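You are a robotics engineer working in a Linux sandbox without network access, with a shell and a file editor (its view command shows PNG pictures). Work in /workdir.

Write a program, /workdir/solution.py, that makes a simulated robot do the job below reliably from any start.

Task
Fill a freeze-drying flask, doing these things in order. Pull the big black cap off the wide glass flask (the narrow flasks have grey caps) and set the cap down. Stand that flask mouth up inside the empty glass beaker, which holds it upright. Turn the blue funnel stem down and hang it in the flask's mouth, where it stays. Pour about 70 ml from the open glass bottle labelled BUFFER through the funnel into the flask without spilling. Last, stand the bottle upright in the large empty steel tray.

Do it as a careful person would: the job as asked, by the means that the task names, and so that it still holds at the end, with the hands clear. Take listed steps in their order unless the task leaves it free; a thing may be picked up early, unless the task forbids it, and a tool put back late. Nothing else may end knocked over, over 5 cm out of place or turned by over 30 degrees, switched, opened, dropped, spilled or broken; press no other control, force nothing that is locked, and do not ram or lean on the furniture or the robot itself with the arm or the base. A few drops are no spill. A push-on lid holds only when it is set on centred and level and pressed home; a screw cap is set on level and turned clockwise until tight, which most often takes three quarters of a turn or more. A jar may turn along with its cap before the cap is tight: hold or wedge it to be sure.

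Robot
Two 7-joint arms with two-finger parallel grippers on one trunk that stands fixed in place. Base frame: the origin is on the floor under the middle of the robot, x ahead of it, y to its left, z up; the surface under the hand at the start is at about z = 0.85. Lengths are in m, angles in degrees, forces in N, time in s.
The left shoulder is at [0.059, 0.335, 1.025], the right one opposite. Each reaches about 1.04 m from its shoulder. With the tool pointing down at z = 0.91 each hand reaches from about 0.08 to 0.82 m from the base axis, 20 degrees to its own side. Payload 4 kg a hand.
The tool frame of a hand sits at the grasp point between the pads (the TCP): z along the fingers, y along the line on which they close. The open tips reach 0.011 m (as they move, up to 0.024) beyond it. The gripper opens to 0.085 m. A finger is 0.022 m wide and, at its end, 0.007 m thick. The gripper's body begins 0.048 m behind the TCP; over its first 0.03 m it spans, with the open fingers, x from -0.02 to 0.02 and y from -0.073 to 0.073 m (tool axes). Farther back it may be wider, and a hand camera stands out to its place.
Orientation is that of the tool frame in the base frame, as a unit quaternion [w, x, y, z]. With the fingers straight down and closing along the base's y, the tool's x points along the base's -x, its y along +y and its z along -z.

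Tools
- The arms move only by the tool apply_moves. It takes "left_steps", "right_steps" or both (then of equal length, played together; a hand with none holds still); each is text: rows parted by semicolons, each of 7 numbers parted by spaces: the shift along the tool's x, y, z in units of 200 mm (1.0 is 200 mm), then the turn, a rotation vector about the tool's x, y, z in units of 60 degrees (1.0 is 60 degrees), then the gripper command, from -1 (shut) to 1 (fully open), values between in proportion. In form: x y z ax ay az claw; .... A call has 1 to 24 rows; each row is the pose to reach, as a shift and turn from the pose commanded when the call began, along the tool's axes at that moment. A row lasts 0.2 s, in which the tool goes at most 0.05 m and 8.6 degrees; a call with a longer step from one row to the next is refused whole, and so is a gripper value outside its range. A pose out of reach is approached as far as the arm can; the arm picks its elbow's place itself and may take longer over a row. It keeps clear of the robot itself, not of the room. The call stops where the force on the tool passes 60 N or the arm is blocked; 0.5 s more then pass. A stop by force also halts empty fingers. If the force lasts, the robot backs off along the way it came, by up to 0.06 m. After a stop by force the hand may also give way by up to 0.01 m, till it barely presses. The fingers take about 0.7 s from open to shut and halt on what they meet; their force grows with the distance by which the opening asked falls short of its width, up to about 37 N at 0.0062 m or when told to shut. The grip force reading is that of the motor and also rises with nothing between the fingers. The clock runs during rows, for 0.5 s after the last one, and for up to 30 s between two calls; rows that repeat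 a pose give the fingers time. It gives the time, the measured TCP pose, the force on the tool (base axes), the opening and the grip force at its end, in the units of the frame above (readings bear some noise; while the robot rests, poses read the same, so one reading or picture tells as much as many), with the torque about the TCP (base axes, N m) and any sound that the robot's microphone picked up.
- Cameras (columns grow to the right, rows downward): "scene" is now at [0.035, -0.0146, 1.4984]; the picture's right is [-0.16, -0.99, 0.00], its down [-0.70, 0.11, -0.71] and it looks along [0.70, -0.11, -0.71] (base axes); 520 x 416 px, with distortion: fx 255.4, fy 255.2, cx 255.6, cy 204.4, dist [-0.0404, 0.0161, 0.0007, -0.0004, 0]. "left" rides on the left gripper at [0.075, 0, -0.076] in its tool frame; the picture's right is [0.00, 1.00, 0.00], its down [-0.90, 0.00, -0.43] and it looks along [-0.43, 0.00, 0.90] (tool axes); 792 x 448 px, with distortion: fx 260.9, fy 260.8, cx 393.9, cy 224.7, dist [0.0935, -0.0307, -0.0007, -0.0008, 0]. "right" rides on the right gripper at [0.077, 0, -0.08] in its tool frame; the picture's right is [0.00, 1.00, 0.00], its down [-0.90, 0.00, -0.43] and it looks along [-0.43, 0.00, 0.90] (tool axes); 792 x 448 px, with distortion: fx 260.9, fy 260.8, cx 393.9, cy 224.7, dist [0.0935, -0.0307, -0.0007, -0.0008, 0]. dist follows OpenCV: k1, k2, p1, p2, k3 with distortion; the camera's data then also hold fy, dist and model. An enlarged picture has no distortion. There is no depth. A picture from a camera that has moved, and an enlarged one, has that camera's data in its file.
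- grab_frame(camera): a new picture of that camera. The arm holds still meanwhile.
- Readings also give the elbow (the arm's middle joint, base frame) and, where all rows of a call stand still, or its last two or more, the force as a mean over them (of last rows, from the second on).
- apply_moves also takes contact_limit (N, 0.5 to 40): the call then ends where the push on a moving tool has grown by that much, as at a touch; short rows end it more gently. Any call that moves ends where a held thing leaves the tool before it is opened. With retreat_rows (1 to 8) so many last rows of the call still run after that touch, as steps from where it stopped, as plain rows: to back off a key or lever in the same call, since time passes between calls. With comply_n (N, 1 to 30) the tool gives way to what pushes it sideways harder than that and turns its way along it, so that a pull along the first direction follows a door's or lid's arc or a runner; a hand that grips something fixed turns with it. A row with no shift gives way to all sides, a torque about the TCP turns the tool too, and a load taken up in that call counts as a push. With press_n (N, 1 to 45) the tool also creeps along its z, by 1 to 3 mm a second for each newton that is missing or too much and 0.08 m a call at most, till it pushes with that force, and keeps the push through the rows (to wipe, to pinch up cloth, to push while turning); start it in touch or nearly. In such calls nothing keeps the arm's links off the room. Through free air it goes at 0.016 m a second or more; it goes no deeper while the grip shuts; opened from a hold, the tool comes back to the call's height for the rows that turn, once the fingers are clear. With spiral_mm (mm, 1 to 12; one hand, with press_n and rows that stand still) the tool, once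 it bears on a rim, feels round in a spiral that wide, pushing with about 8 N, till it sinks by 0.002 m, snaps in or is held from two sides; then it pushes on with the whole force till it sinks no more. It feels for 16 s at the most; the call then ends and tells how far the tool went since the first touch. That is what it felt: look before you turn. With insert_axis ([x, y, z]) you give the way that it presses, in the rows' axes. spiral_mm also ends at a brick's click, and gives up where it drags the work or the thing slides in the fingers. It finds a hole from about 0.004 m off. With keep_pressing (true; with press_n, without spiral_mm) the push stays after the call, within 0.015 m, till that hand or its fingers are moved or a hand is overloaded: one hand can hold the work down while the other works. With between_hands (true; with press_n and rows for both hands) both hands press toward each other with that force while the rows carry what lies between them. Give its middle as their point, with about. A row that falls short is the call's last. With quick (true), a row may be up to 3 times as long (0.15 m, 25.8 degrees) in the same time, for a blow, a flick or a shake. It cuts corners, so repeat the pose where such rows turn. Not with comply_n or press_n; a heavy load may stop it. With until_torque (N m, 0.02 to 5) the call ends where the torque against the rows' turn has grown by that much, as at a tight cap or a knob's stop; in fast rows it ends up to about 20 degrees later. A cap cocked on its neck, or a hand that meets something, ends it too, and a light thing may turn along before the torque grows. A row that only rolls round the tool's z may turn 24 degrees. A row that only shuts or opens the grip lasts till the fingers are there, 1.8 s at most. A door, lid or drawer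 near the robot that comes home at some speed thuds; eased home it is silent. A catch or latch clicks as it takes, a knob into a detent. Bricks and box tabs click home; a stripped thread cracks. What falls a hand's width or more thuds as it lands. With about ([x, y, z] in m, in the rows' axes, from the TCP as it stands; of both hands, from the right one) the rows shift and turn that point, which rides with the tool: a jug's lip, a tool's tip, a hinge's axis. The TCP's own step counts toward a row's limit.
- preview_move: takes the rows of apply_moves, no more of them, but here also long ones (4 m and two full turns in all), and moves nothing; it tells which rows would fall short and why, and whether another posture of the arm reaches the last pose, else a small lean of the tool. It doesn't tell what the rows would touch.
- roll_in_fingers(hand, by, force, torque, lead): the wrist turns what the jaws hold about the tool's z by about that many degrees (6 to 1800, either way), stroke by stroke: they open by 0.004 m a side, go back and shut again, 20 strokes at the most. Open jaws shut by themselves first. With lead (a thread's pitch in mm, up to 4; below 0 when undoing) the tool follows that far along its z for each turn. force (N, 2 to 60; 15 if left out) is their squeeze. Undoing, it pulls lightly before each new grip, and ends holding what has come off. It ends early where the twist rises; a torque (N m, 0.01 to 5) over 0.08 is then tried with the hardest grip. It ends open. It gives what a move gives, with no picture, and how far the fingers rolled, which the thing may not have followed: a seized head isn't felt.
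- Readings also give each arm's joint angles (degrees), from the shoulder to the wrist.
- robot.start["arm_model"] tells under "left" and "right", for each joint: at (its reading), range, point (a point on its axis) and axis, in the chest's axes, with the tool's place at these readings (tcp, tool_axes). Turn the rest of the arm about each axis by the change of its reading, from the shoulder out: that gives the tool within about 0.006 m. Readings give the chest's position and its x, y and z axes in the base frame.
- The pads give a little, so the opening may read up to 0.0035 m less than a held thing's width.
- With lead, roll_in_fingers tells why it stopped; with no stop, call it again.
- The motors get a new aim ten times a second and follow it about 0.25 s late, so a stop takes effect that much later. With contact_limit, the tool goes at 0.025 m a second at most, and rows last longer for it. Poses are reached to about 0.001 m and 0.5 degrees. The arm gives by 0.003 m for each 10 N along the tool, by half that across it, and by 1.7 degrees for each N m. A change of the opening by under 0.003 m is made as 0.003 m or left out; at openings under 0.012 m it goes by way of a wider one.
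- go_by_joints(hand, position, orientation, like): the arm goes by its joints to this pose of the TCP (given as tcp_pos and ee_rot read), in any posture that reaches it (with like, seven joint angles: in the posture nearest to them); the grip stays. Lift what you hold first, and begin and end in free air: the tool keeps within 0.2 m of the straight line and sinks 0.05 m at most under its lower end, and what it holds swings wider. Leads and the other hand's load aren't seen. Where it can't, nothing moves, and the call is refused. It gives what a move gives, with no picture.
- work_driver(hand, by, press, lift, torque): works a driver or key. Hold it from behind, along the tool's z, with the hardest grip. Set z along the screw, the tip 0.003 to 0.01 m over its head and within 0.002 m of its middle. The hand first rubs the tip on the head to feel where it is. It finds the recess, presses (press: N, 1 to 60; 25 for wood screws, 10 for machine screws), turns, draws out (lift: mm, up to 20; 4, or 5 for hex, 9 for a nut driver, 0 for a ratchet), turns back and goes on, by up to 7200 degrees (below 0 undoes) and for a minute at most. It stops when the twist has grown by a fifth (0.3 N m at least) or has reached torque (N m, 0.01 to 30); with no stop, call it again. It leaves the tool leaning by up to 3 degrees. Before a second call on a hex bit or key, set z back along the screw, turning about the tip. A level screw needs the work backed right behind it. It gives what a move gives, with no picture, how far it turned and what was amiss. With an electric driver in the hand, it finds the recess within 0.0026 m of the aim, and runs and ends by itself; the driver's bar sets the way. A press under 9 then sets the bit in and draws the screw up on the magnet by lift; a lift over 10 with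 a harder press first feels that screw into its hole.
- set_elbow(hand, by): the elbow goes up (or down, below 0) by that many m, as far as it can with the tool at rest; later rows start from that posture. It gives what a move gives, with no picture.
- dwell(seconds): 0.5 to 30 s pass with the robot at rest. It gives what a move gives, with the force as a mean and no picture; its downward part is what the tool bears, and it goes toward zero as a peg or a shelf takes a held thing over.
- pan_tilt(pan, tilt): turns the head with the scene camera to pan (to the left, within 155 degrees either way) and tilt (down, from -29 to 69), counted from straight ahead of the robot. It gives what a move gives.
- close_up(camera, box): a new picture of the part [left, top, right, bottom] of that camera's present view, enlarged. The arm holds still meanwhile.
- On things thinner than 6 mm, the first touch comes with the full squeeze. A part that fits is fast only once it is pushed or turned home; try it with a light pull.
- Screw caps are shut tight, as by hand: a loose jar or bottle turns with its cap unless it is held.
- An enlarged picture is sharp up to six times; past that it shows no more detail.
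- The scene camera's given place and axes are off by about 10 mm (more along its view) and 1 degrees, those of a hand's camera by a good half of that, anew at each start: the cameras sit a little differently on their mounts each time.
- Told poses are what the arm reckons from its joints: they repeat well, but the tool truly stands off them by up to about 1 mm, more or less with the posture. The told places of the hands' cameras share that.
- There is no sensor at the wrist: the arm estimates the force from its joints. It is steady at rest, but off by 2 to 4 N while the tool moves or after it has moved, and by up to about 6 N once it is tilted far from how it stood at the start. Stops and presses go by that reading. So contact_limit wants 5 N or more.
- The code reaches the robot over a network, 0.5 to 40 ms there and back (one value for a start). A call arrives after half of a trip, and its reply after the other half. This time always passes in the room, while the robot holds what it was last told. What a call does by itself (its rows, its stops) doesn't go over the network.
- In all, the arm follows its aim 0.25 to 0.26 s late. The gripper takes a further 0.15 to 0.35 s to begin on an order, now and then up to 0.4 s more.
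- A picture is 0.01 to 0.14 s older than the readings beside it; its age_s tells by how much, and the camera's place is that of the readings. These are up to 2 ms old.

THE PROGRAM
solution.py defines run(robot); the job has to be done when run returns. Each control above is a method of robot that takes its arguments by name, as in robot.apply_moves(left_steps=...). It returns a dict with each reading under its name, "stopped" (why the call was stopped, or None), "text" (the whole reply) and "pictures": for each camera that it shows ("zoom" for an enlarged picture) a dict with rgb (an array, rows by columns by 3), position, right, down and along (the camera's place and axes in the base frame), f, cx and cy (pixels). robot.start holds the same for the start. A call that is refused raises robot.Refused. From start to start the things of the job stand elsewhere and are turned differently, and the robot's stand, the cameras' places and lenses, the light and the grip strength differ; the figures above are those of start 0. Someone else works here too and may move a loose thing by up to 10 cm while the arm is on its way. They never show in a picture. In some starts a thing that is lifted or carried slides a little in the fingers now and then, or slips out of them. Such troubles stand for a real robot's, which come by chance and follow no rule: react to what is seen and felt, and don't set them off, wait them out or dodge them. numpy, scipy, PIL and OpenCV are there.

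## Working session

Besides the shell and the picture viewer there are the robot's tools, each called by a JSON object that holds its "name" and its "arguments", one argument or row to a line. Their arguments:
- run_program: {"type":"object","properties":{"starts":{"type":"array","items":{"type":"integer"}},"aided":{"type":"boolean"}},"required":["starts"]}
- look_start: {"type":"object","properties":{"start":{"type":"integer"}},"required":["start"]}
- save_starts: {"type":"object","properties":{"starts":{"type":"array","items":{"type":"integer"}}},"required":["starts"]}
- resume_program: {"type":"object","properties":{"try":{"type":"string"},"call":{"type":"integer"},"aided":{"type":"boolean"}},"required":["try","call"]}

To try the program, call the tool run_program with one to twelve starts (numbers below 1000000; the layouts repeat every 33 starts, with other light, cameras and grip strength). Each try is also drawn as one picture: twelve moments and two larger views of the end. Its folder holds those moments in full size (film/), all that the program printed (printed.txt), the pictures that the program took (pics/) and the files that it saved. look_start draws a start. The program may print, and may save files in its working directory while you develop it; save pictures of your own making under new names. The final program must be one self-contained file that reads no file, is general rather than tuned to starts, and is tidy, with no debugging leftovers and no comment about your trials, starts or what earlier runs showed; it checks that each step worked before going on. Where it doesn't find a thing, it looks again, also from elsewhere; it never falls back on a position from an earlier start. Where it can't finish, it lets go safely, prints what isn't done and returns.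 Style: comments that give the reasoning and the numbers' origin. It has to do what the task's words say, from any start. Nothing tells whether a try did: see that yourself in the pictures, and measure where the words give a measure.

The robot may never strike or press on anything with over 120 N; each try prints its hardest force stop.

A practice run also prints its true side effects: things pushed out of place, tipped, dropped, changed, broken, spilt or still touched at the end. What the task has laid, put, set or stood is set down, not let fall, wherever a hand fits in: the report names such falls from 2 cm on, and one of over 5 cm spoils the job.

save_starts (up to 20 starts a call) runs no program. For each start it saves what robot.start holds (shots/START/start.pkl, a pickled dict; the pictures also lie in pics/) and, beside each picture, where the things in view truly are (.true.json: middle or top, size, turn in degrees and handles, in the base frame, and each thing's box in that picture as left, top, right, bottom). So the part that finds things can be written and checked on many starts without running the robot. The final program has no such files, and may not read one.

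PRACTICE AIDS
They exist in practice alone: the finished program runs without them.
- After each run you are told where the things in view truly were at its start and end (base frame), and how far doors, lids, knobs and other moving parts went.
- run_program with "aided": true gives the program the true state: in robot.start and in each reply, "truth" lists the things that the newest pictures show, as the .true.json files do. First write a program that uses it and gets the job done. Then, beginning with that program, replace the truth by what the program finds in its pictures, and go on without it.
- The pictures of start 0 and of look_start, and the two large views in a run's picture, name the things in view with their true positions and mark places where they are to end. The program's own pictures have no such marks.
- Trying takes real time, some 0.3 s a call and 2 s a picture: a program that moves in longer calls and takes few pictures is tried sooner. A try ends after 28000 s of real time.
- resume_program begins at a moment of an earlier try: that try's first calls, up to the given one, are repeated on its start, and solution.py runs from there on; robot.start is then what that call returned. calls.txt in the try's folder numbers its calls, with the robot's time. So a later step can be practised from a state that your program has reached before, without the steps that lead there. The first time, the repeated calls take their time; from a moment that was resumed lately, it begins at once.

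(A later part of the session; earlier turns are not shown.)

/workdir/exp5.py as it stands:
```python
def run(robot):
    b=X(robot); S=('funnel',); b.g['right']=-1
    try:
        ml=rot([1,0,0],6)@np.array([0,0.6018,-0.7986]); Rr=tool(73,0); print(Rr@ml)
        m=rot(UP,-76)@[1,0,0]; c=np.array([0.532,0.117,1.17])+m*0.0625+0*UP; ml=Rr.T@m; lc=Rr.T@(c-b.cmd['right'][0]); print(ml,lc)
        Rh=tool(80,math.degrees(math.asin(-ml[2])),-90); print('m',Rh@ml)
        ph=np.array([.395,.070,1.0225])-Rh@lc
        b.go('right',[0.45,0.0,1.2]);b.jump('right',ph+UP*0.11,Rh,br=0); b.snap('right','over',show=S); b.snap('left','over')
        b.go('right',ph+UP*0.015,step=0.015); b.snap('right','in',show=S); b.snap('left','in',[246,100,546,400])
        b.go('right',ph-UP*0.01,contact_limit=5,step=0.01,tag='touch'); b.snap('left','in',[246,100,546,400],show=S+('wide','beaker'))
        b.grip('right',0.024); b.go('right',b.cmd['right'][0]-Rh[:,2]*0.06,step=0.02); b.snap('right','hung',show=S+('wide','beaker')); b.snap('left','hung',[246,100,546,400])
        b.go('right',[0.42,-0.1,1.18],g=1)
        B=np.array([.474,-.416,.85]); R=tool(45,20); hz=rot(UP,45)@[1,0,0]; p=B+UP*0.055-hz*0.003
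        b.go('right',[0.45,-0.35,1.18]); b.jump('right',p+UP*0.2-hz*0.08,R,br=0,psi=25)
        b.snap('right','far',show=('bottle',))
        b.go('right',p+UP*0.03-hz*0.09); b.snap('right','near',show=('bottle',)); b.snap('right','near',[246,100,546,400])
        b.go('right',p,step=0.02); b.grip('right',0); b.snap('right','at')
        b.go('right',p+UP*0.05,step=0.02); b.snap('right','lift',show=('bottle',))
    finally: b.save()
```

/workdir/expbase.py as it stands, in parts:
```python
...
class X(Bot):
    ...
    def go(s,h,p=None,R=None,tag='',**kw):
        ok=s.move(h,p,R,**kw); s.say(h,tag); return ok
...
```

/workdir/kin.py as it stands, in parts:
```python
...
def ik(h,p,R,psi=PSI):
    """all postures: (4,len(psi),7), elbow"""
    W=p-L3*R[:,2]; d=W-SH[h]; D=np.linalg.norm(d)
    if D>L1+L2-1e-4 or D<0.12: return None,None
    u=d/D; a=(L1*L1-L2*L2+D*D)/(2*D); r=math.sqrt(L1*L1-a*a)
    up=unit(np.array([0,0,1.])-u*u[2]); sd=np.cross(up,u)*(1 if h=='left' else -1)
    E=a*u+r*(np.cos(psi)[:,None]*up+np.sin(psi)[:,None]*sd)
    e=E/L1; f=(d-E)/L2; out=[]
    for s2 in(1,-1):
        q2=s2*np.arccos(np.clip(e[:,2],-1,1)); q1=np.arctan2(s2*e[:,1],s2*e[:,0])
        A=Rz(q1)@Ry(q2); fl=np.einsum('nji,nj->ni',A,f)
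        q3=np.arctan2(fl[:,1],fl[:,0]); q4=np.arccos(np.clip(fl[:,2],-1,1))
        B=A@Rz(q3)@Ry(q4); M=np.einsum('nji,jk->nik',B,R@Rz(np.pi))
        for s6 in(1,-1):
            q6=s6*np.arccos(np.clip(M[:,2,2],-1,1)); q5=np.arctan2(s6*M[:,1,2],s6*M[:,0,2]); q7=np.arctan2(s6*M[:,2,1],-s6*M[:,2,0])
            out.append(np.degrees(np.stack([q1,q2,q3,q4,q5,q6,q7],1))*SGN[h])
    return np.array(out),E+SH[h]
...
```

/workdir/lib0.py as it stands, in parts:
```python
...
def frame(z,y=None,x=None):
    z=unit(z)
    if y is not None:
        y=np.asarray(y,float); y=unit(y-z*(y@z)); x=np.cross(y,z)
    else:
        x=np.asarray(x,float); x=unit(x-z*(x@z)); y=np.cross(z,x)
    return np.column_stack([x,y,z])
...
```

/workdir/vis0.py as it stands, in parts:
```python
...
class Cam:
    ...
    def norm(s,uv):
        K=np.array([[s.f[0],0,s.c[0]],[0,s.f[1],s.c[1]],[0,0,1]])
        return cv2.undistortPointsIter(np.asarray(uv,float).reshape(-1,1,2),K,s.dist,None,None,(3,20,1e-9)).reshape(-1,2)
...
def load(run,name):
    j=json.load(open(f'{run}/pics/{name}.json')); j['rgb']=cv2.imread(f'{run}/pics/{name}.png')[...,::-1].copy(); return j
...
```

View /workdir/tmp/s.png

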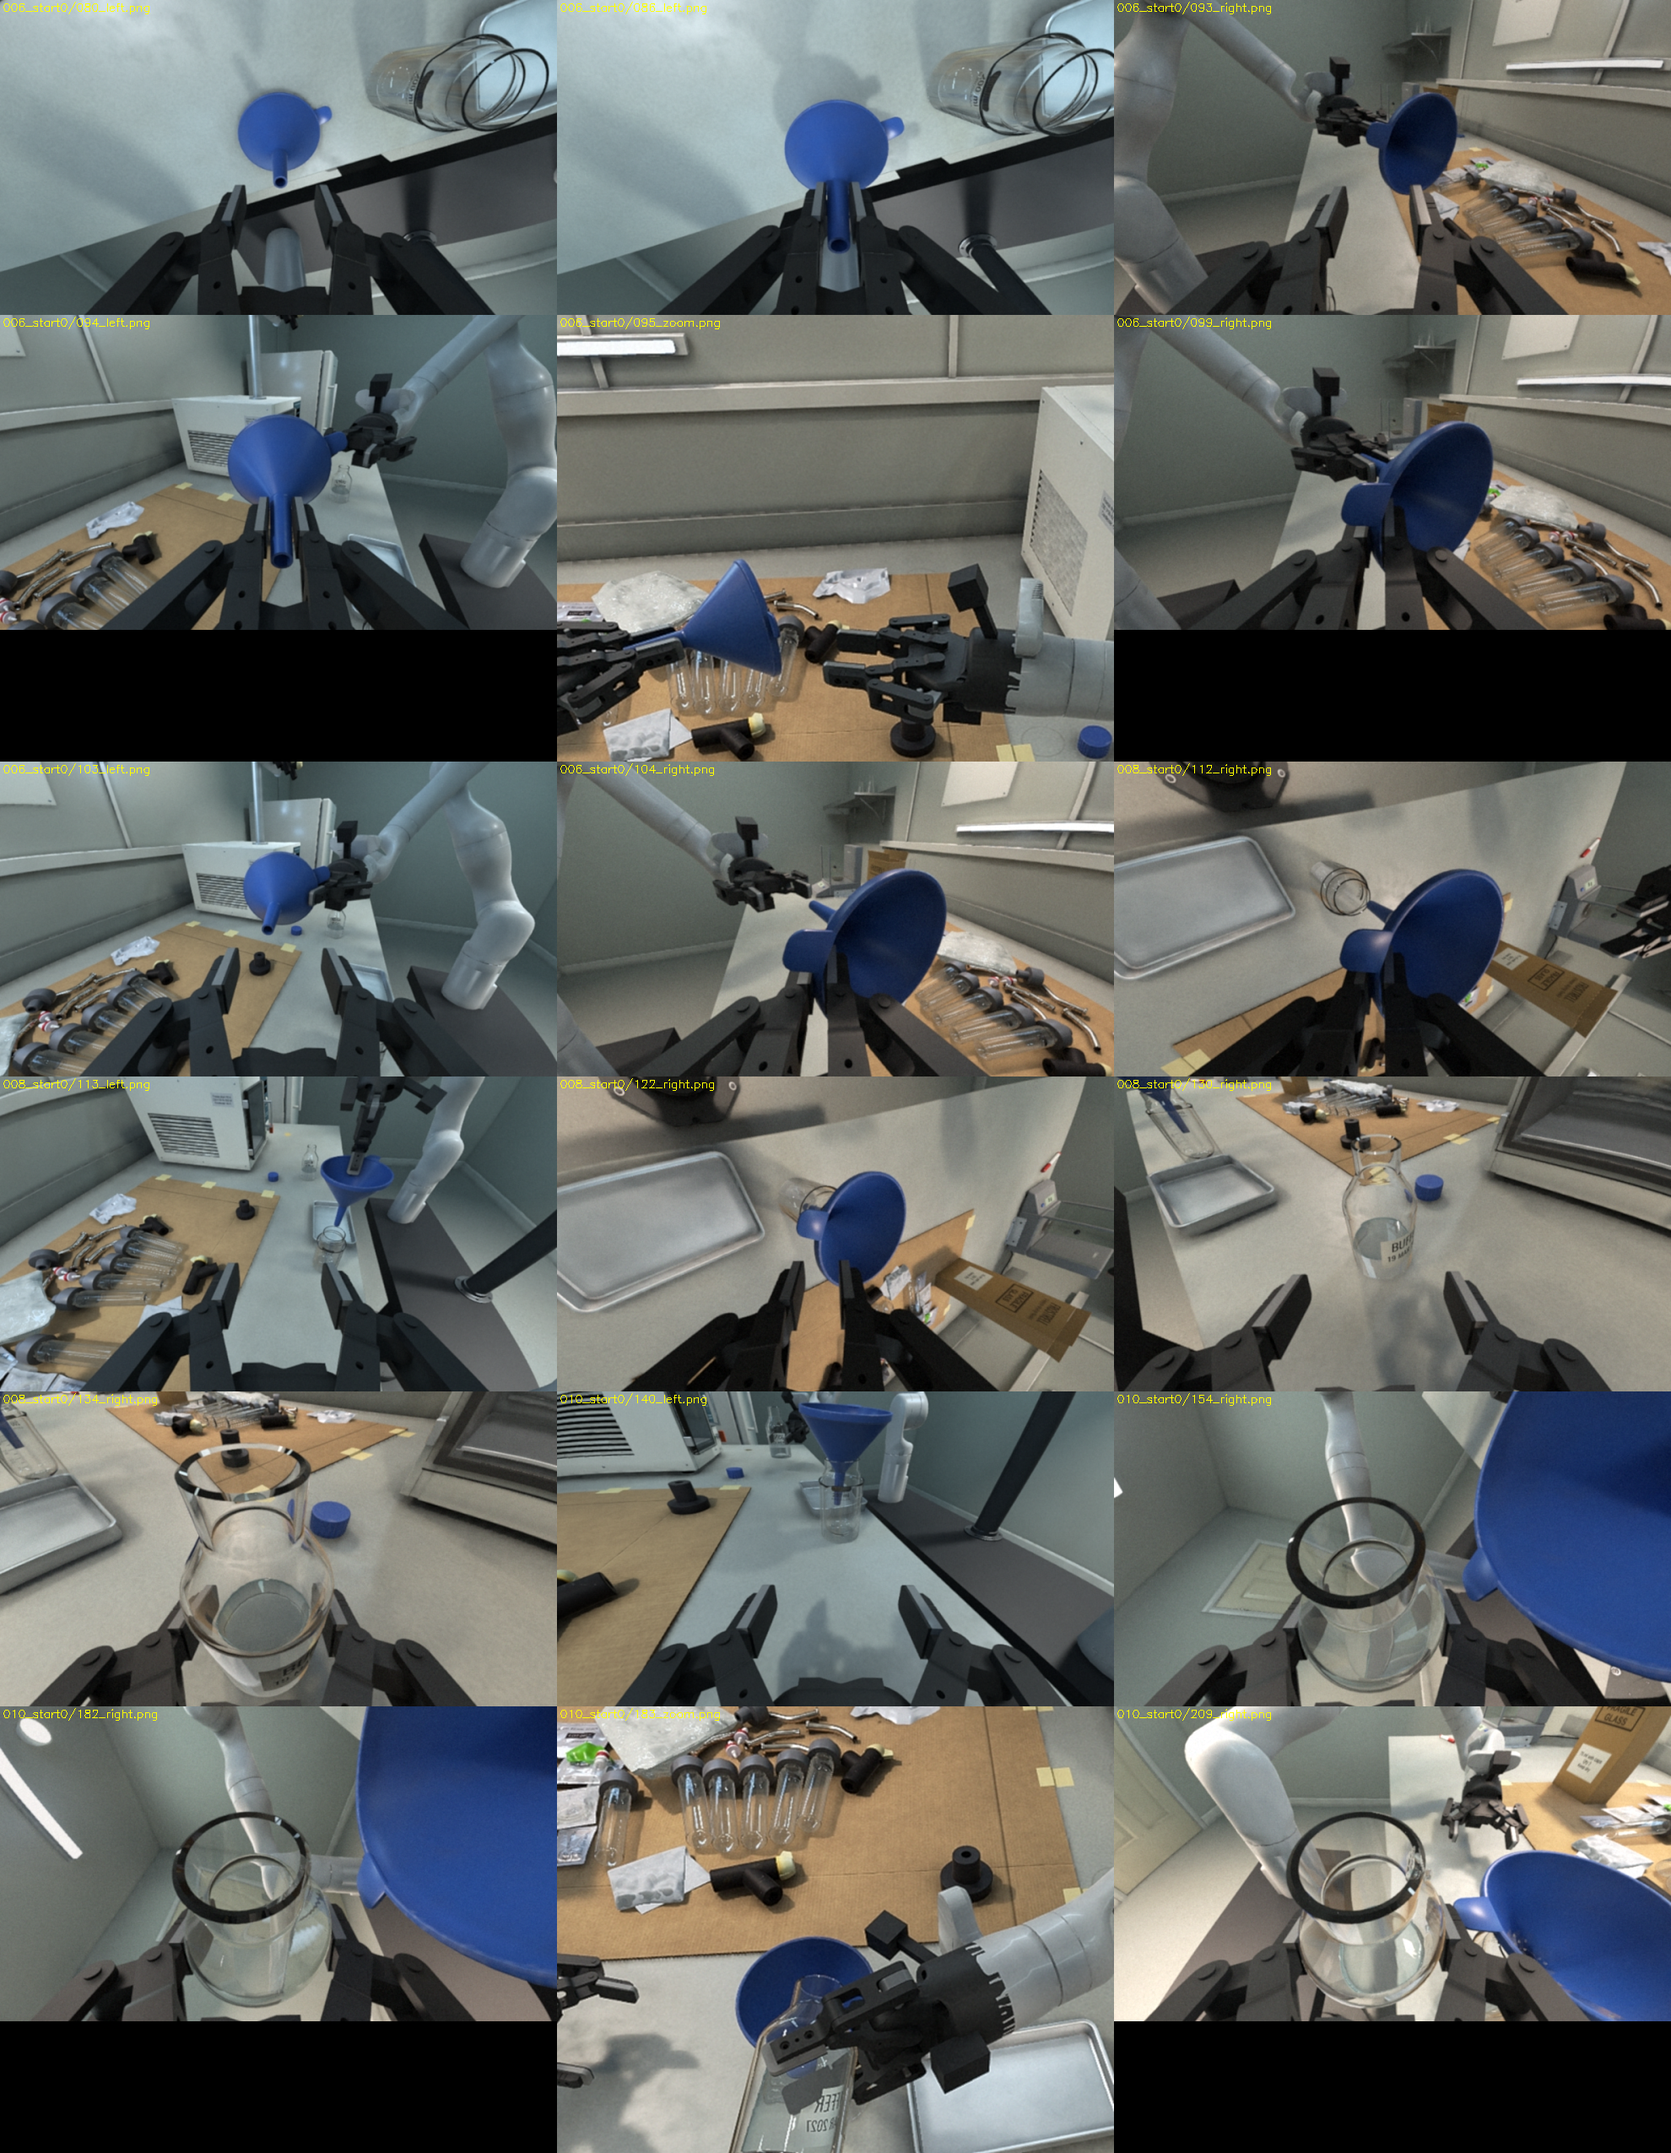

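```bash
cd /workdir; df -h . | tail -1; python - <<'E'
import pickle,json,numpy as np,glob
np.set_printoptions(precision=4,suppress=True,linewidth=200)
for s in (0,1,5,23):
    d=pickle.load(open(f'shots/{s}/start.pkl','rb'))
    print(s,d['chest position'],d['left_tcp_pos'],d['left_joint angles'],d['right_tcp_pos'],d['right_joint angles'])
print([k for k in d])
print(d['arm_model']['left'])
print({k:v for k,v in d['pictures']['left'].items() if k!='rgb'})
print(json.load(open(glob.glob('shots/23/*scene*.true.json')[0])))
E
cat runs/008_start0/calls.txt | sed -n '100,106p' | cut -c1-200; cat runs/010_start0/pics/140_left.json
```

```text
/dev/vda        252G  1.8G   80G   3% /
0 [0.0001, 0.0002, 1.0247] [0.392, 0.2404, 1.1763] [-12.3, 5.9, -31.2, 77.2, 3.1, 97.6, 161.8] [0.4275, -0.1695, 1.1364] [0.0, 14.3, -31.9, 75.6, 7.5, 92.1, 149.2]
1 [-0.0, -0.0001, 1.0249] [0.332, 0.1764, 1.2034] [33.2, 0.7, 4.2, 77.0, -0.1, 102.5, 150.8] [0.3605, -0.1079, 1.1843] [33.7, 8.9, -3.3, 71.4, 0.5, 99.8, 143.2]
5 [-0.0002, -0.0001, 1.0249] [0.415, 0.1971, 1.136] [-18.9, 14.5, -52.3, 79.0, 11.4, 92.0, 147.9] [0.4277, -0.1706, 1.1363] [-0.1, 14.3, -31.8, 75.7, 7.5, 92.0, 149.4]
23 [0.0002, 0.0001, 1.0248] [0.3481, 0.1424, 1.1901] [32.1, 4.7, -0.8, 75.2, 0.1, 100.2, 147.1] [0.4314, -0.1598, 1.1359] [0.0, 15.9, -34.5, 74.2, 8.9, 92.5, 146.9]
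['stopped', 'text', 'time', 'left_tcp_pos', 'left_ee_rot', 'left_force', 'left_ft_torque', 'left_finger_gap', 'left_grasp_force', 'left_joint angles', 'left_elbow', 'right_tcp_pos', 'right_ee_rot', 'right_force', 'right_ft_torque', 'right_finger_gap', 'right_grasp_force', 'right_joint angles', 'right_elbow', 'chest position', 'chest axes', 'head pan, tilt', 'pictures', 'arm_model']
{'at': [32.11, 4.69, -0.81, 75.15, 0.06, 100.17, 147.12], 'range': [[-175.0, 175.0], [-126.0, 126.0], [-175.0, 175.0], [2.0, 145.0], [-175.0, 175.0], [-117.0, 117.0], [-175.0, 175.0]], 'point': [[0.06, 0.33, -0.1284], [0.0629, 0.3346, 0.0], [0.0808, 0.3308, 0.2097], [0.0919, 0.3163, 0.4194], [0.2607, 0.1995, 0.4561], [0.3482, 0.1427, 0.4748], [0.348, 0.1426, 0.3073]], 'axis': [[0.0, 0.0, -1.0], [0.5315, 0.8471, 0.0], [0.0693, -0.0435, 0.9967], [0.5434, 0.8395, -0.0012], [0.8265, -0.5347, 0.1763], [0.5432, 0.8396, -0.0002], [-0.0003, 0.0, -1.0]], 'slides': [False, False, False, False, False, False, False], 'tcp': [0.348, 0.1426, 0.1653], 'tool_axes': [[-1.0, 0.0004, 0.0003], [0.0004, 1.0, 0.0], [-0.0003, 0.0, -1.0]]}
{'position': array([0.2711, 0.1432, 1.2705]), 'right': array([ 0.0009,  1.    , -0.0003]), 'down': array([ 0.903 , -0.0006,  0.4296]), 'along': array([ 0.4296, -0.0006, -0.903 ]), 'f': 260.9, 'cx': 393.9, 'cy': 224.7, 'fy': 260.8, 'dist': array([ 0.0935, -0.0307, -0.0007, -0.0008,  0.    ]), 'model': 'radial', 'age_s': 0.023}
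100 113.4 s apply_moves
101 113.4 s grab_frame
102 113.5 s close_up
103 114.8 s apply_moves
104 117.5 s apply_moves
105 120.6 s go_by_joints
106 120.6 s grab_frame
{"position": [0.4767, 0.34, 1.012], "right": [-0.9667, 0.2556, 0.0046], "down": [0.1446, 0.5615, -0.8148], "along": [-0.2108, -0.787, -0.5798], "f": 260.9, "cx": 393.9, "cy": 224.7, "fy": 260.8, "dist": [0.0935, -0.0307, -0.0007, -0.0008, 0], "model": "radial", "age_s": 0.116}Traceback (most recent call last):
  File "<stdin>", line 9, in <module>
IndexError: list index out of range
```

```bash
cd /workdir; find shots/23 -type f; python - <<'E'
import json,glob
for f in glob.glob('shots/23/**/*scene*.true.json',recursive=True): print(open(f).read()[:2500])
E
python - <<'E'
import pickle
L=pickle.load(open('/workdir/runs/010_start0/log.pkl','rb')); print(L[0]['truth'])
E
```

```text
shots/23/start.pkl
shots/23/pics/000_scene.png
shots/23/pics/000_left.json
shots/23/pics/000_left.png
shots/23/pics/000_scene.json
shots/23/pics/000_scene.true.json
shots/23/pics/000_right.true.json
shots/23/pics/000_right.png
shots/23/pics/000_left.true.json
shots/23/pics/000_right.json
{"time_s": 0.0, "things": [{"name": "wide glass flask", "centre": [0.81, 0.02, 0.885], "size": [0.059, 0.059, 0.119], "yaw": -116.0, "tilt": 87, "foot_top_z": [0.848, 0.922], "box": [272, 145, 299, 173]}, {"name": "lab beaker", "centre": [0.428, -0.016, 0.897], "size": [0.075, 0.071, 0.095], "yaw": 129.0, "tilt": 0, "foot_top_z": [0.85, 0.945], "box": [273, 225, 303, 267]}, {"name": "funnel", "centre": [0.454, 0.396, 0.912], "size": [0.135, 0.115, 0.125], "yaw": 134.0, "tilt": 0, "foot_top_z": [0.85, 0.975], "box": [130, 199, 174, 243]}, {"name": "lab bottle", "centre": [0.814, -0.363, 0.918], "size": [0.07, 0.07, 0.136], "yaw": 111.0, "tilt": 0,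 "foot_top_z": [0.85, 0.986], "box": [379, 173, 390, 183]}, {"name": "steel instrument tray", "top": [0.434, -0.233, 0.851], "size": [0.196, 0.116], "yaw": 55.0}, {"name": "steel instrument tray", "centre": [0.434, -0.233, 0.861], "size": [0.207, 0.127, 0.022], "yaw": 55.0, "tilt": 0, "foot_top_z": [0.85, 0.872], "box": [323, 227, 412, 303]}, {"name": "cap", "centre": [0.68, -0.42, 0.863], "size": [0.047, 0.047, 0.026], "yaw": -90.0, "tilt": 0, "foot_top_z": [0.85, 0.876], "box": [406, 195, 424, 211]}]}
[{'name': 'wide glass flask', 'centre': [0.395, 0.07, 0.914], 'size': [0.059, 0.059, 0.119], 'yaw': 141.0, 'tilt': 0, 'foot_top_z': [0.854, 0.973]}, {'name': 'lab beaker', 'centre': [0.397, 0.072, 0.897], 'size': [0.075, 0.071, 0.095], 'yaw': -138.0, 'tilt': 0, 'foot_top_z': [0.85, 0.945]}, {'name': 'funnel', 'centre': [0.392, 0.059, 0.967], 'size': [0.135, 0.115, 0.125], 'yaw': -118.0, 'tilt': 173, 'foot_top_z': [0.895, 1.039]}, {'name': 'lab bottle', 'centre': [0.474, -0.416, 0.968], 'size': [0.07, 0.07, 0.136], 'yaw': 4.0, 'tilt': 0, 'foot_top_z': [0.9, 1.036]}, {'name': 'steel instrument tray', 'top': [0.374, -0.105, 0.851], 'size': [0.196, 0.116], 'yaw': 92.0}, {'name': 'cap', 'centre': [0.63, -0.37, 0.863], 'size': [0.047, 0.047, 0.026], 'yaw': -90.0, 'tilt': 0, 'foot_top_z': [0.85, 0.876]}, {'name': 'white tabbed stopper', 'centre': [0.706, 0.327, 0.863], 'size': [0.02, 0.02, 0.02], 'yaw': 53.0, 'tilt': 74, 'foot_top_z': [0.847, 0.879]}, {'name': 'white tabbed stopper', 'centre': [0.713, 0.302, 0.862], 'size': [0.02, 0.02, 0.02], 'yaw': -10.0, 'tilt': 159, 'foot_top_z': [0.849, 0.875]}, {'name': 'white tabbed stopper', 'centre': [0.718, 0.281, 0.865], 'size': [0.02, 0.02, 0.02], 'yaw': 115.0, 'tilt': 0, 'foot_top_z': [0.855, 0.875]}, {'name': 'long-port rubber valve',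 'centre': [0.713, 0.174, 0.869], 'size': [0.03, 0.089, 0.09], 'yaw': -170.0, 'tilt': 90, 'foot_top_z': [0.854, 0.884]}, {'name': 'small zip bag', 'centre': [0.741, 0.299, 0.86], 'corners': [[0.793, 0.266, 0.864], [0.762, 0.362, 0.86], [0.693, 0.338, 0.858], [0.738, 0.227, 0.855]], 'top_z': 0.878}, {'name': 'freeze dryer door', 'centre': [0.736, -0.552, 1.03], 'handles': [[0.692, -0.662, 1.03]], 'moves': 'turns', 'axis': [0.0, 0.0, -1.0], 'pivot': [0.736, -0.418, 1.03], 'now': 0.0, 'shut_open': [0.0, 115.0]}, {'name': 'valve knob', 'centre': [0.734, 0.132, 0.869], 'handles': [[0.735, 0.128, 0.869]], 'moves': 'turns', 'axis': [0.15, -0.99, 0.0], 'pivot': [0.729, 0.141, 0.869], 'now': -0.0, 'shut_open': [0.0, 180.0]}, {'name': 'steel instrument tray', 'centre': [0.374, -0.105, 0.861], 'size': [0.207, 0.127, 0.022], 'yaw': 92.0, 'tilt': 0, 'foot_top_z': [0.85, 0.872]}, {'name': 'black flask cap', 'centre': [0.679, -0.1, 0.881], 'size': [0.069, 0.069, 0.054], 'yaw': 96.0, 'tilt': 0, 'foot_top_z': [0.854, 0.908]}, {'name': 'narrow glass flask', 'centre': [0.85, 0.367, 0.875], 'size': [0.035, 0.035, 0.148], 'yaw': -85.0, 'tilt': 86, 'foot_top_z': [0.85, 0.899]}]
```

```bash
mkdir -p /workdir/src && cd /workdir/src && cat > p1.py <<'E'
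"""Fill a freeze-drying flask.

The left hand lifts the wide flask and holds it while the right hand pulls the cap off,
sets it down, takes the flask by its neck and stands it in the beaker.  The left hand
lifts the funnel by its stem and passes it to the right hand, which pinches its wall and
hangs it in the flask.  The right hand pours while the left camera reads the level, and
then stands the bottle in the tray.

All things are found with the two hand cameras, whose places on their mounts are first
measured from the pictures themselves.  Units are m, degrees and ml.  A pose is a 4 x 4
matrix in the base frame; most functions also take stacks of them.
"""
import itertools
import math
from dataclasses import dataclass, field

import cv2
import numpy as np
from scipy.ndimage import gaussian_filter1d
from scipy.optimize import least_squares
from scipy.spatial.transform import Rotation

TABLE = 0.85                      # height of the bench, as given
UP = np.array([0.0, 0.0, 1.0])
RANDOM = np.random.default_rng(0)


class Trouble(Exception):
    """A step did not work out; the message says how."""


# ---------------------------------------------------------------- geometry

def unit(v):
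    v = np.asarray(v, float)
    return v / np.maximum(np.linalg.norm(v, axis=-1, keepdims=True), 1e-12)


def turn(axis, degrees):
    return Rotation.from_rotvec(unit(axis) * math.radians(degrees)).as_matrix()


def level(heading):
    """The level unit vector with this heading (0 is ahead, 90 is to the left)."""
    return np.array([math.cos(math.radians(heading)), math.sin(math.radians(heading)), 0.0])


def heading_of(v):
    return math.degrees(math.atan2(v[1], v[0]))


def angle_between(a, b):
    return np.degrees(np.arccos(np.clip((unit(a) * unit(b)).sum(-1), -1, 1)))


def pose(place=(0, 0, 0), axes=np.eye(3)):
    place, axes = np.asarray(place, float), np.asarray(axes, float)
    T = np.zeros(np.broadcast_shapes(place.shape[:-1], axes.shape[:-2]) + (4, 4))
    T[..., :3, :3], T[..., :3, 3], T[..., 3, 3] = axes, place, 1.0
    return T


def axes_of(z, x):
    """The axes whose z is given and whose x comes nearest to the given one."""
    z = unit(z)
    x = unit(np.asarray(x, float) - z * (z @ x))
    return np.column_stack([x, np.cross(z, x), z])


def tool(heading, pitch, roll=0.0):
    """Tool axes: fingers along `heading`, `pitch` below level, camera on top at roll 0."""
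    return (turn(UP, heading) @ turn([0, 1, 0], pitch) @ axes_of([1, 0, 0], UP)
            @ turn(UP, roll))


def moved(T, by):
    return pose(T[:3, 3] + by, T[:3, :3])


def carry(T, points):
    """Points (n, 3) given in the frame(s) T, in the base frame."""
    return np.asarray(points) @ np.swapaxes(T[..., :3, :3], -1, -2) + T[..., None, :3, 3]


def at(T, *point):
    return T[:3, :3] @ np.array(point, float) + T[:3, 3]


def inverse(T):
    return np.linalg.inv(T)


def turn_between(A, B):
    """Rotation vector(s) in the base frame that take the axes of pose A to those of B."""
    R = B[..., :3, :3] @ np.swapaxes(A[..., :3, :3], -1, -2)
    return Rotation.from_matrix(R.reshape(-1, 3, 3)).as_rotvec().reshape(R.shape[:-1])


def between(A, B, share):
    R = Rotation.from_rotvec(turn_between(A, B) * share).as_matrix()
    return pose(A[..., :3, 3] + share * (B - A)[..., :3, 3], R @ A[..., :3, :3])


def steps_between(A, B, shift, degrees):
    """How many steps of at most this shift and turn lead from A to B."""
    return max(1, math.ceil(np.linalg.norm((B - A)[..., :3, 3], axis=-1).max() / shift),
               math.ceil(np.degrees(np.linalg.norm(turn_between(A, B), axis=-1)).max() / degrees))


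# ---------------------------------------------------------------- arm model

# Lengths, joint senses and ranges are those of robot.start["arm_model"], without its
# offsets of 5 mm.  That is enough to foresee where the links go.
UPPER_ARM, FOREARM, WRIST_TO_TCP = 0.421, 0.3143, 0.3095
SHOULDER = {'left': np.array([0.06, 0.33, 1.025]), 'right': np.array([0.06, -0.33, 1.025])}
SENSE = {'left': np.array([-1, 1, 1, 1, 1, 1, 1]), 'right': np.array([1, 1, -1, 1, -1, 1, -1])}
# The elbow is kept bent by 14 degrees or more, so that model errors never leave a pose out of reach.
JOINT_MIN = np.array([-175, -126, -175, 14, -175, -117, -175])
JOINT_MAX = np.array([175, 126, 175, 145, 175, 117, 175])
ELBOW_SWINGS = np.radians(np.arange(-45, 106, 15))    # from straight up, outward positive


def about(axis, angle):
    """Rotation matrices about y (axis 1) or z (axis 2), for an array of angles in radians."""
    a, b = (axis + 1) % 3, (axis + 2) % 3
    R = np.zeros(np.shape(angle) + (3, 3))
    R[..., axis, axis] = 1
    R[..., a, a] = R[..., b, b] = np.cos(angle)
    R[..., b, a] = np.sin(angle)
    R[..., a, b] = -R[..., b, a]
    return R


def forward(side, joints):
    """Tool pose, elbow, wrist and the seven joint axes for joint angles (..., 7)."""
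    q = np.radians(joints * SENSE[side])
    R, axes = np.eye(3), []
    for i in range(7):
        R = R @ about(2 - i % 2, q[..., i])
        axes.append(R[..., 2 - i % 2])
    elbow = SHOULDER[side] + UPPER_ARM * axes[2]
    wrist = elbow + FOREARM * axes[4]
    return pose(wrist + WRIST_TO_TCP * axes[6], R * [-1, -1, 1]), elbow, wrist, np.stack(axes, -2)


def postures(side, T):
    """All joint angles (n, 7) that reach a tool pose, for a range of elbow swings."""
    d = T[:3, 3] - WRIST_TO_TCP * T[:3, 2] - SHOULDER[side]
    span = np.linalg.norm(d)
    if not UPPER_ARM - FOREARM < span < UPPER_ARM + FOREARM:
        return np.zeros((0, 7))
    along = (UPPER_ARM ** 2 - FOREARM ** 2 + span ** 2) / (2 * span)
    high = unit(UP - d * d[2] / span ** 2)
    out = np.cross(high, d / span) * (1 if side == 'left' else -1)
    ring = np.outer(np.cos(ELBOW_SWINGS), high) + np.outer(np.sin(ELBOW_SWINGS), out)
    upper = along * d / span + math.sqrt(UPPER_ARM ** 2 - along ** 2) * ring

    def bend(v, sign):                    # the z and y turns that bring z onto v
        return np.arctan2(sign * v[:, 1], sign * v[:, 0]), sign * np.radians(angle_between(v, UP))

    found = []
    for shoulder_sign, wrist_sign in itertools.product((1, -1), repeat=2):
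        q1, q2 = bend(upper, shoulder_sign)
        R = about(2, q1) @ about(1, q2)
        q3, q4 = bend(np.einsum('nji,nj->ni', R, d - upper), 1)
        rest = np.swapaxes(R @ about(2, q3) @ about(1, q4), 1, 2) @ (T[:3, :3] * [-1, -1, 1])
        q5, q6 = bend(rest[:, :, 2], wrist_sign)
        q7 = np.arctan2(wrist_sign * rest[:, 2, 1], -wrist_sign * rest[:, 2, 0])
        found.append(np.degrees(np.column_stack([q1, q2, q3, q4, q5, q6, q7])) * SENSE[side])
    found = np.concatenate(found)
    return found[joint_room(found) > 5]


def joint_room(joints):
    return np.minimum(joints - JOINT_MIN, JOINT_MAX - joints).min(-1)


def follow(side, joints, T):
    """The joints (n, 7) after a short row to T, and how far the tool falls short.

    apply_moves changes the joints as little as it can, like damped least squares.
    """
    for last in (False, False, False, True):
        now, elbow, wrist, axes = forward(side, joints)
        miss = np.concatenate([(T - now)[:, :3, 3], turn_between(now, T)], 1)
        if last:
            return joints, np.linalg.norm(miss, axis=1)
        pivots = np.stack([elbow * 0 + SHOULDER[side]] * 3 + [elbow] + [wrist] * 3, 1)
        J = np.concatenate([np.cross(axes, now[:, None, :3, 3] - pivots), axes], 2)
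        pull = np.linalg.solve(np.swapaxes(J, 1, 2) @ J + 1e-4 * np.eye(6), miss[..., None])
        joints = joints + np.degrees(J @ pull)[..., 0] * SENSE[side]


# ---------------------------------------------------------------- solids

def finger_balls(gap):
    """The two fingers' ends as balls (x, y, z, radius) in the tool frame."""
    return np.array([[0, s * (gap / 2 + y), z, r] for s in (1, -1)
                     for y, z, r in ((0.003, 0.012, 0.010), (0.006, -0.008, 0.012))])


def hand_balls(gap):
    """The rest of the hand, from the given gripper sizes and from pictures of it."""
    sides = [[x, s * y, z, r] for s in (1, -1) for x, y, z, r in (
        (0, gap / 2 + 0.016, -0.032, 0.016),          # middle finger joint
        (0, 0.044 + gap / 7, -0.065, 0.020),          # outer link
        (0, 0.035, -0.090, 0.024),                    # knuckle
        (0.055, 0.028, -0.162, 0.024))]               # sensor bar on the wrist
    return np.array(sides + [
        [0, 0, -0.078, 0.030], [0, 0, -0.112, 0.043], [0, 0, -0.148, 0.044],      # body
        [-0.048, 0, -0.118, 0.022],                                               # cable box
        [0.082, 0, -0.088, 0.024], [0.055, 0, -0.108, 0.016],                     # camera, stalk
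        [0, 0, -0.19, 0.047], [0, 0, -0.23, 0.047], [0, 0, -0.27, 0.05], [0, 0, -0.31, 0.053]])


@dataclass
class Block:
    """An upright box that stands on the floor; `corners` are its low and high x, y in `frame`."""
    corners: tuple
    top: float
    frame: np.ndarray = field(default_factory=pose)

    def distance(self, points):
        xy = (points - self.frame[:3, 3]) @ self.frame[:3, :2]
        out = np.maximum(self.corners[0] - xy, xy - self.corners[1])
        out = np.concatenate([out, points[..., 2:] - self.top], -1)
        return np.linalg.norm(np.maximum(out, 0), axis=-1) + np.minimum(out.max(-1), 0)


@dataclass
class Column:
    """An upright cylinder that stands on the floor."""
    middle: np.ndarray
    radius: float
    top: float

    def distance(self, points):
        side = np.linalg.norm(points[..., :2] - self.middle[:2], axis=-1) - self.radius
        over = points[..., 2] - self.top
        return np.hypot(np.maximum(side, 0), np.maximum(over, 0)) + np.minimum(np.maximum(side, over), 0)


@dataclass
class Balls:
    middles: np.ndarray
    radii: np.ndarray

    def distance(self, points):
        squares = ((points ** 2).sum(-1)[..., None] - 2 * points @ self.middles.T
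                   + (self.middles ** 2).sum(-1))
        return (np.sqrt(np.maximum(squares, 0)) - self.radii).min(-1)


def bench_up_to(height):
    """All room over the bench up to a height.  Its edge lies 0.24 m or more ahead of the robot."""
    return Block(((0.24, -2), (2, 2)), TABLE + height)


MAST = Column(np.zeros(3), 0.075, 1.58)       # the robot's own mast and head
E
cat > p2.py <<'E'


# ---------------------------------------------------------------- moving an arm

class Slipped(Trouble):
    """The thing in a hand has left it."""


class Arm:
    """One arm: its readings, what it holds, and moves that are checked before they are made."""

    def __init__(self, cell, side):
        self.cell, self.side = cell, side
        self.opening = 0.085          # as last commanded; 0 means shut with full force
        self.load = None              # the Thing in the fingers
        self.hold = None              # its pose in the tool frame
        self.held_gap = 0.0
        self.mount = np.zeros(6)      # shift and turn of the camera off its told place

    def reading(self, name):
        return self.cell.readings[f'{self.side}_{name}']

    @property
    def pose(self):
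        w, x, y, z = self.reading('ee_rot')
        return pose(self.reading('tcp_pos'), Rotation.from_quat([x, y, z, w]).as_matrix())

    @property
    def joints(self):
        return np.array(self.reading('joint angles'), float)

    @property
    def gap(self):
        return self.reading('finger_gap')

    # ---- what the arm takes up

    def balls(self, joints, gap=None):
        """Middles and radii of the arm's balls, and how many of them, first, are fingers and load."""
        T, elbow, wrist, _ = forward(self.side, joints)
        gap = self.gap if gap is None else gap
        front = finger_balls(gap)
        if self.load:
            load = self.load.shape.balls
            front = np.vstack([front, np.column_stack([carry(self.hold, load[:, :3]), load[:, 3]])])
        local = np.vstack([front, hand_balls(gap)])
        links = ([wrist + (elbow - wrist) * k / 5 for k in range(1, 6)]
                 + [elbow + (SHOULDER[self.side] - elbow) * k / 6 for k in range(1, 7)])
        middles = np.concatenate([carry(T, local[:, :3]), np.stack(links, -2)], -2)
        return middles, np.concatenate([local[:, 3], np.full(len(links), 0.056)]), len(front)

    def solid(self, joints=None):
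        return Balls(*self.balls(self.joints if joints is None else joints)[:2])

    def clearance(self, joints, solids, touchable=(), gap=None):
        """The least distance to the solids; fingers and load may meet the touchable ones."""
        middles, radii, front = self.balls(joints, gap)
        # Against its own upper arm, only the hand counts: the links adjoin it.
        own = np.linalg.norm(middles[..., :-13, None, :] - middles[..., None, -4:, :], axis=-1)
        room = [(own - radii[:-13, None] - radii[-4:]).min((-1, -2))]
        room += [(s.distance(middles) - radii).min(-1) for s in solids]
        room += [(s.distance(middles[..., front:, :]) - radii[front:]).min(-1) for s in touchable]
        return np.min(room, 0)

    # ---- planning

    def weigh(self, options, solids, touchable=(), gap=None, start=None):
        """Try ways of doing a move, each a (cost, [poses]) with the same number of poses.

        Every posture at the first pose (or the `start` joints) is followed through the rest.
        Returns (cost, option's number, first joints, last joints) for those that fit, best first.
        """
        firsts = [postures(self.side, poses[0]) if start is None else start[None] for _, poses in options]
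        which = np.repeat(np.arange(len(options)), [len(f) for f in firsts])
        paths = np.array([poses for _, poses in options])
        first = joints = np.concatenate(firsts)
        room, slack = np.ones(len(first)), np.full(len(first), 90.0)
        stations = [paths[:, 0]]
        for A, B in zip(paths.swapaxes(0, 1), paths.swapaxes(0, 1)[1:]):
            n = steps_between(A, B, 0.035, 12)
            stations += [between(A, B, k / n) for k in range(1, n + 1)]
        for T in stations:
            if len(which) == 0:
                break
            before = joints
            joints, short = follow(self.side, joints, T[which])
            room = np.minimum(room, self.clearance(joints, solids, touchable, gap))
            slack = np.minimum(slack, joint_room(joints))
            # A joint that leaps in one short step marks a singular posture.
            keep = (room > 0) & (slack > 5) & (short < 0.003) & (abs(joints - before).max(1) < 25)
            which, first, joints, room, slack = (a[keep] for a in (which, first, joints, room, slack))
        # A cost of 1 is worth 10 mm of clearance under 40 mm, 10 degrees of joint room under 25,
        # 0.25 m of elbow height or 200 degrees of joint travel.
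        cost = (np.array([c for c, _ in options])[which] + np.maximum(0.04 - room, 0) / 0.01
                + np.maximum(0.012 - room, 0) / 0.004 + np.maximum(25 - slack, 0) / 10
                - forward(self.side, first)[1][:, 2] / 0.25 + abs(first - self.joints).max(1) / 200)
        return [(cost[i], which[i], first[i], joints[i]) for i in np.argsort(cost)]

    def route(self, goal, start=None):
        """Postures that lead to the goal joints in straight joint moves, high over all things."""
        start = self.joints if start is None else start
        solids = self.cell.overhead(self)
        need = min(0.03, *self.clearance(np.array([start, goal]), solids)) - 0.004

        def clear(a, b):
            n = max(3, math.ceil(abs(a - b).max() / 6))
            way = np.linspace(a, b, n)
            if self.load:
                lean = angle_between((forward(self.side, way)[0] @ self.hold)[:, :3, 2], UP)
                if lean.max() > self.load.shape.most_lean:
                    return False
            return self.clearance(way, solids).min() > need

        if clear(start, goal):
            return [goal]
        # Otherwise go by way of one posture near the middle, trying the shortest ways first.
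        middle = between(*forward(self.side, np.array([start, goal]))[0], 0.5)
        vias = [RANDOM.normal((start + goal) / 2, 25, (150, 7))]
        for _ in range(12):
            place = middle[:3, 3] + RANDOM.normal([0, 0, 0.08], 0.08)
            vias.append(postures(self.side, pose(place, turn(UP, RANDOM.normal(0, 35)) @ middle[:3, :3])))
        vias = np.concatenate(vias)
        vias = vias[(joint_room(vias) > 10) & (self.clearance(vias, solids) > need + 0.01)]
        length = np.linalg.norm(vias - start, axis=1) + np.linalg.norm(vias - goal, axis=1)
        for via in vias[np.argsort(length)[:80]]:
            if clear(start, via) and clear(via, goal):
                return [via, goal]
        return None

    def reach(self, options, solids=None, touchable=(), gap=None):
        """Go to the first pose of the best option, in a posture fit for the rest; return its number."""
        self.rise()
        solids = self.cell.overhead(self) if solids is None else solids
        return self.reach_one_of(self.weigh(options, solids, touchable, gap), options)

    def reach_one_of(self, ways, options):
        for _, number, joints, _ in itertools.islice(ways, 25):
            vias = self.route(joints)
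            if vias is None:
                continue
            try:
                for via in vias[:-1]:
                    self.swing(via)
                self.swing(joints, options[number][1][0])
                return number
            except self.cell.robot.Refused:
                continue
        raise Trouble(f'the {self.side} arm has no clear way to where it is needed')

    # ---- moving

    def swing(self, goal, T=None):
        """A straight joint move, halved until each part is one that go_by_joints takes as it is."""
        start = self.joints
        places = forward(self.side, np.linspace(start, goal, 13))[0][:, :3, 3]
        astray = np.linalg.norm(places - np.linspace(places[0], places[-1], 13), axis=1).max()
        sink = min(places[0, 2], places[-1, 2]) - places[:, 2].min()
        if astray > 0.14 or sink > 0.03:           # its limits are 0.2 and 0.05 m
            self.swing((start + goal) / 2)
            return self.swing(goal, T)
        T = forward(self.side, goal)[0] if T is None else T
        x, y, z, w = Rotation.from_matrix(T[:3, :3]).as_quat().tolist()
        self.cell.note(self.cell.robot.go_by_joints(
            hand=self.side, position=T[:3, 3].tolist(), orientation=[w, x, y, z], like=goal.tolist()))
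        self.check_load()
        if self.cell.readings['stopped']:
            raise Trouble(f"the {self.side} arm was stopped: {self.cell.readings['stopped']}")

    def rows(self, poses, **options):
        """One apply_moves call through these poses; tells whether it ran to its end."""
        local = inverse(self.pose) @ np.array(poses)
        turns = np.degrees(Rotation.from_matrix(local[:, :3, :3]).as_rotvec())
        claw = np.full(len(local), self.opening / 0.085 * 2 - 1)
        table = np.column_stack([local[:, :3, 3] / 0.2, turns / 60, claw])
        text = '; '.join(' '.join(f'{v:.5f}' for v in row) for row in table)
        self.cell.note(self.cell.robot.apply_moves(**{f'{self.side}_steps': text}, **options))
        self.check_load()
        return not self.cell.readings['stopped']

    def slide(self, *poses, step=0.025, degrees=6.0, feel=None):
        """Move straight through the poses.  With `feel` (N) a touch ends it and gives False."""
        way = [self.pose]
        for T in poses:
            n = steps_between(way[-1], T, step, degrees)
            way += [between(way[-1], T, k / n) for k in range(1, n + 1)]
        for i in range(1, len(way), 24):
            if not self.rows(way[i:i + 24], **({'contact_limit': feel} if feel else {})):
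                if feel:
                    return False
                raise Trouble(f"the {self.side} arm was stopped: {self.cell.readings['stopped']}")
        if np.linalg.norm((self.pose - way[-1])[:3, 3]) > 0.012:
            raise Trouble(f'the {self.side} arm fell short of a pose')
        return True

    def shift(self, by, **options):
        return self.slide(moved(self.pose, by), **options)

    def rise(self):
        """Lift hand and load straight up out of the height at which things stand."""
        middles, radii, _ = self.balls(self.joints)
        lack = self.cell.sky() - (middles[:-11, 2] - radii[:-11]).min()
        if lack > 0:
            self.shift(UP * (lack + 0.012))

    def set_opening(self, opening):
        self.opening = opening
        self.rows([self.pose] * 3)

    def grip(self, thing, width):
        """Shut on a thing of that width; open again and give False if the gap says otherwise."""
        before = self.opening
        self.set_opening(0.0)
        if not width - 0.005 < self.gap < width + 0.004:      # the pads give by up to 3.5 mm
            self.set_opening(before)
            return False
        self.load, self.hold, self.held_gap = thing, inverse(self.pose) @ thing.pose, self.gap
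        return True

    def release(self, opening=0.085):
        self.load = None
        self.set_opening(opening)

    def check_load(self):
        if self.load:
            self.load.pose = self.pose @ self.hold
            if self.gap < self.held_gap * 0.5:
                thing, self.load = self.load, None
                raise Slipped(f'the {thing.name} slipped out of the {self.side} hand')
E
cd /workdir; python - <<'E'
import numpy as np,time
exec(open('src/p1.py').read()+open('src/p2.py').read())
np.set_printoptions(precision=3,suppress=True,linewidth=200)
j=np.array([-12.3, 5.9, -31.2, 77.2, 3.1, 97.6, 161.8]); T=forward('left',j)[0]; print(T)
for side in('left','right'):
    T=pose([.5,.1,1.1],tool(20,50)); P=postures(side,T); print(len(P),abs(forward(side,P)[0]-T).max())
    T2=pose([.52,.12,1.1],tool(28,55)); J,s=follow(side,P,np.repeat(T2[None],len(P),0)); print(s.max(),abs(J-P).max())
E
```

```text
[[-1.     0.003  0.002  0.399]
 [ 0.003  1.    -0.     0.241]
 [-0.002 -0.    -1.     1.177]
 [ 0.     0.     0.     1.   ]]
22 5.653866693210703e-16
1.7978676387345853e-07 11.638921083743767
34 4.59184428160672e-16
1.4053790514946825e-06 19.101979348860567
```

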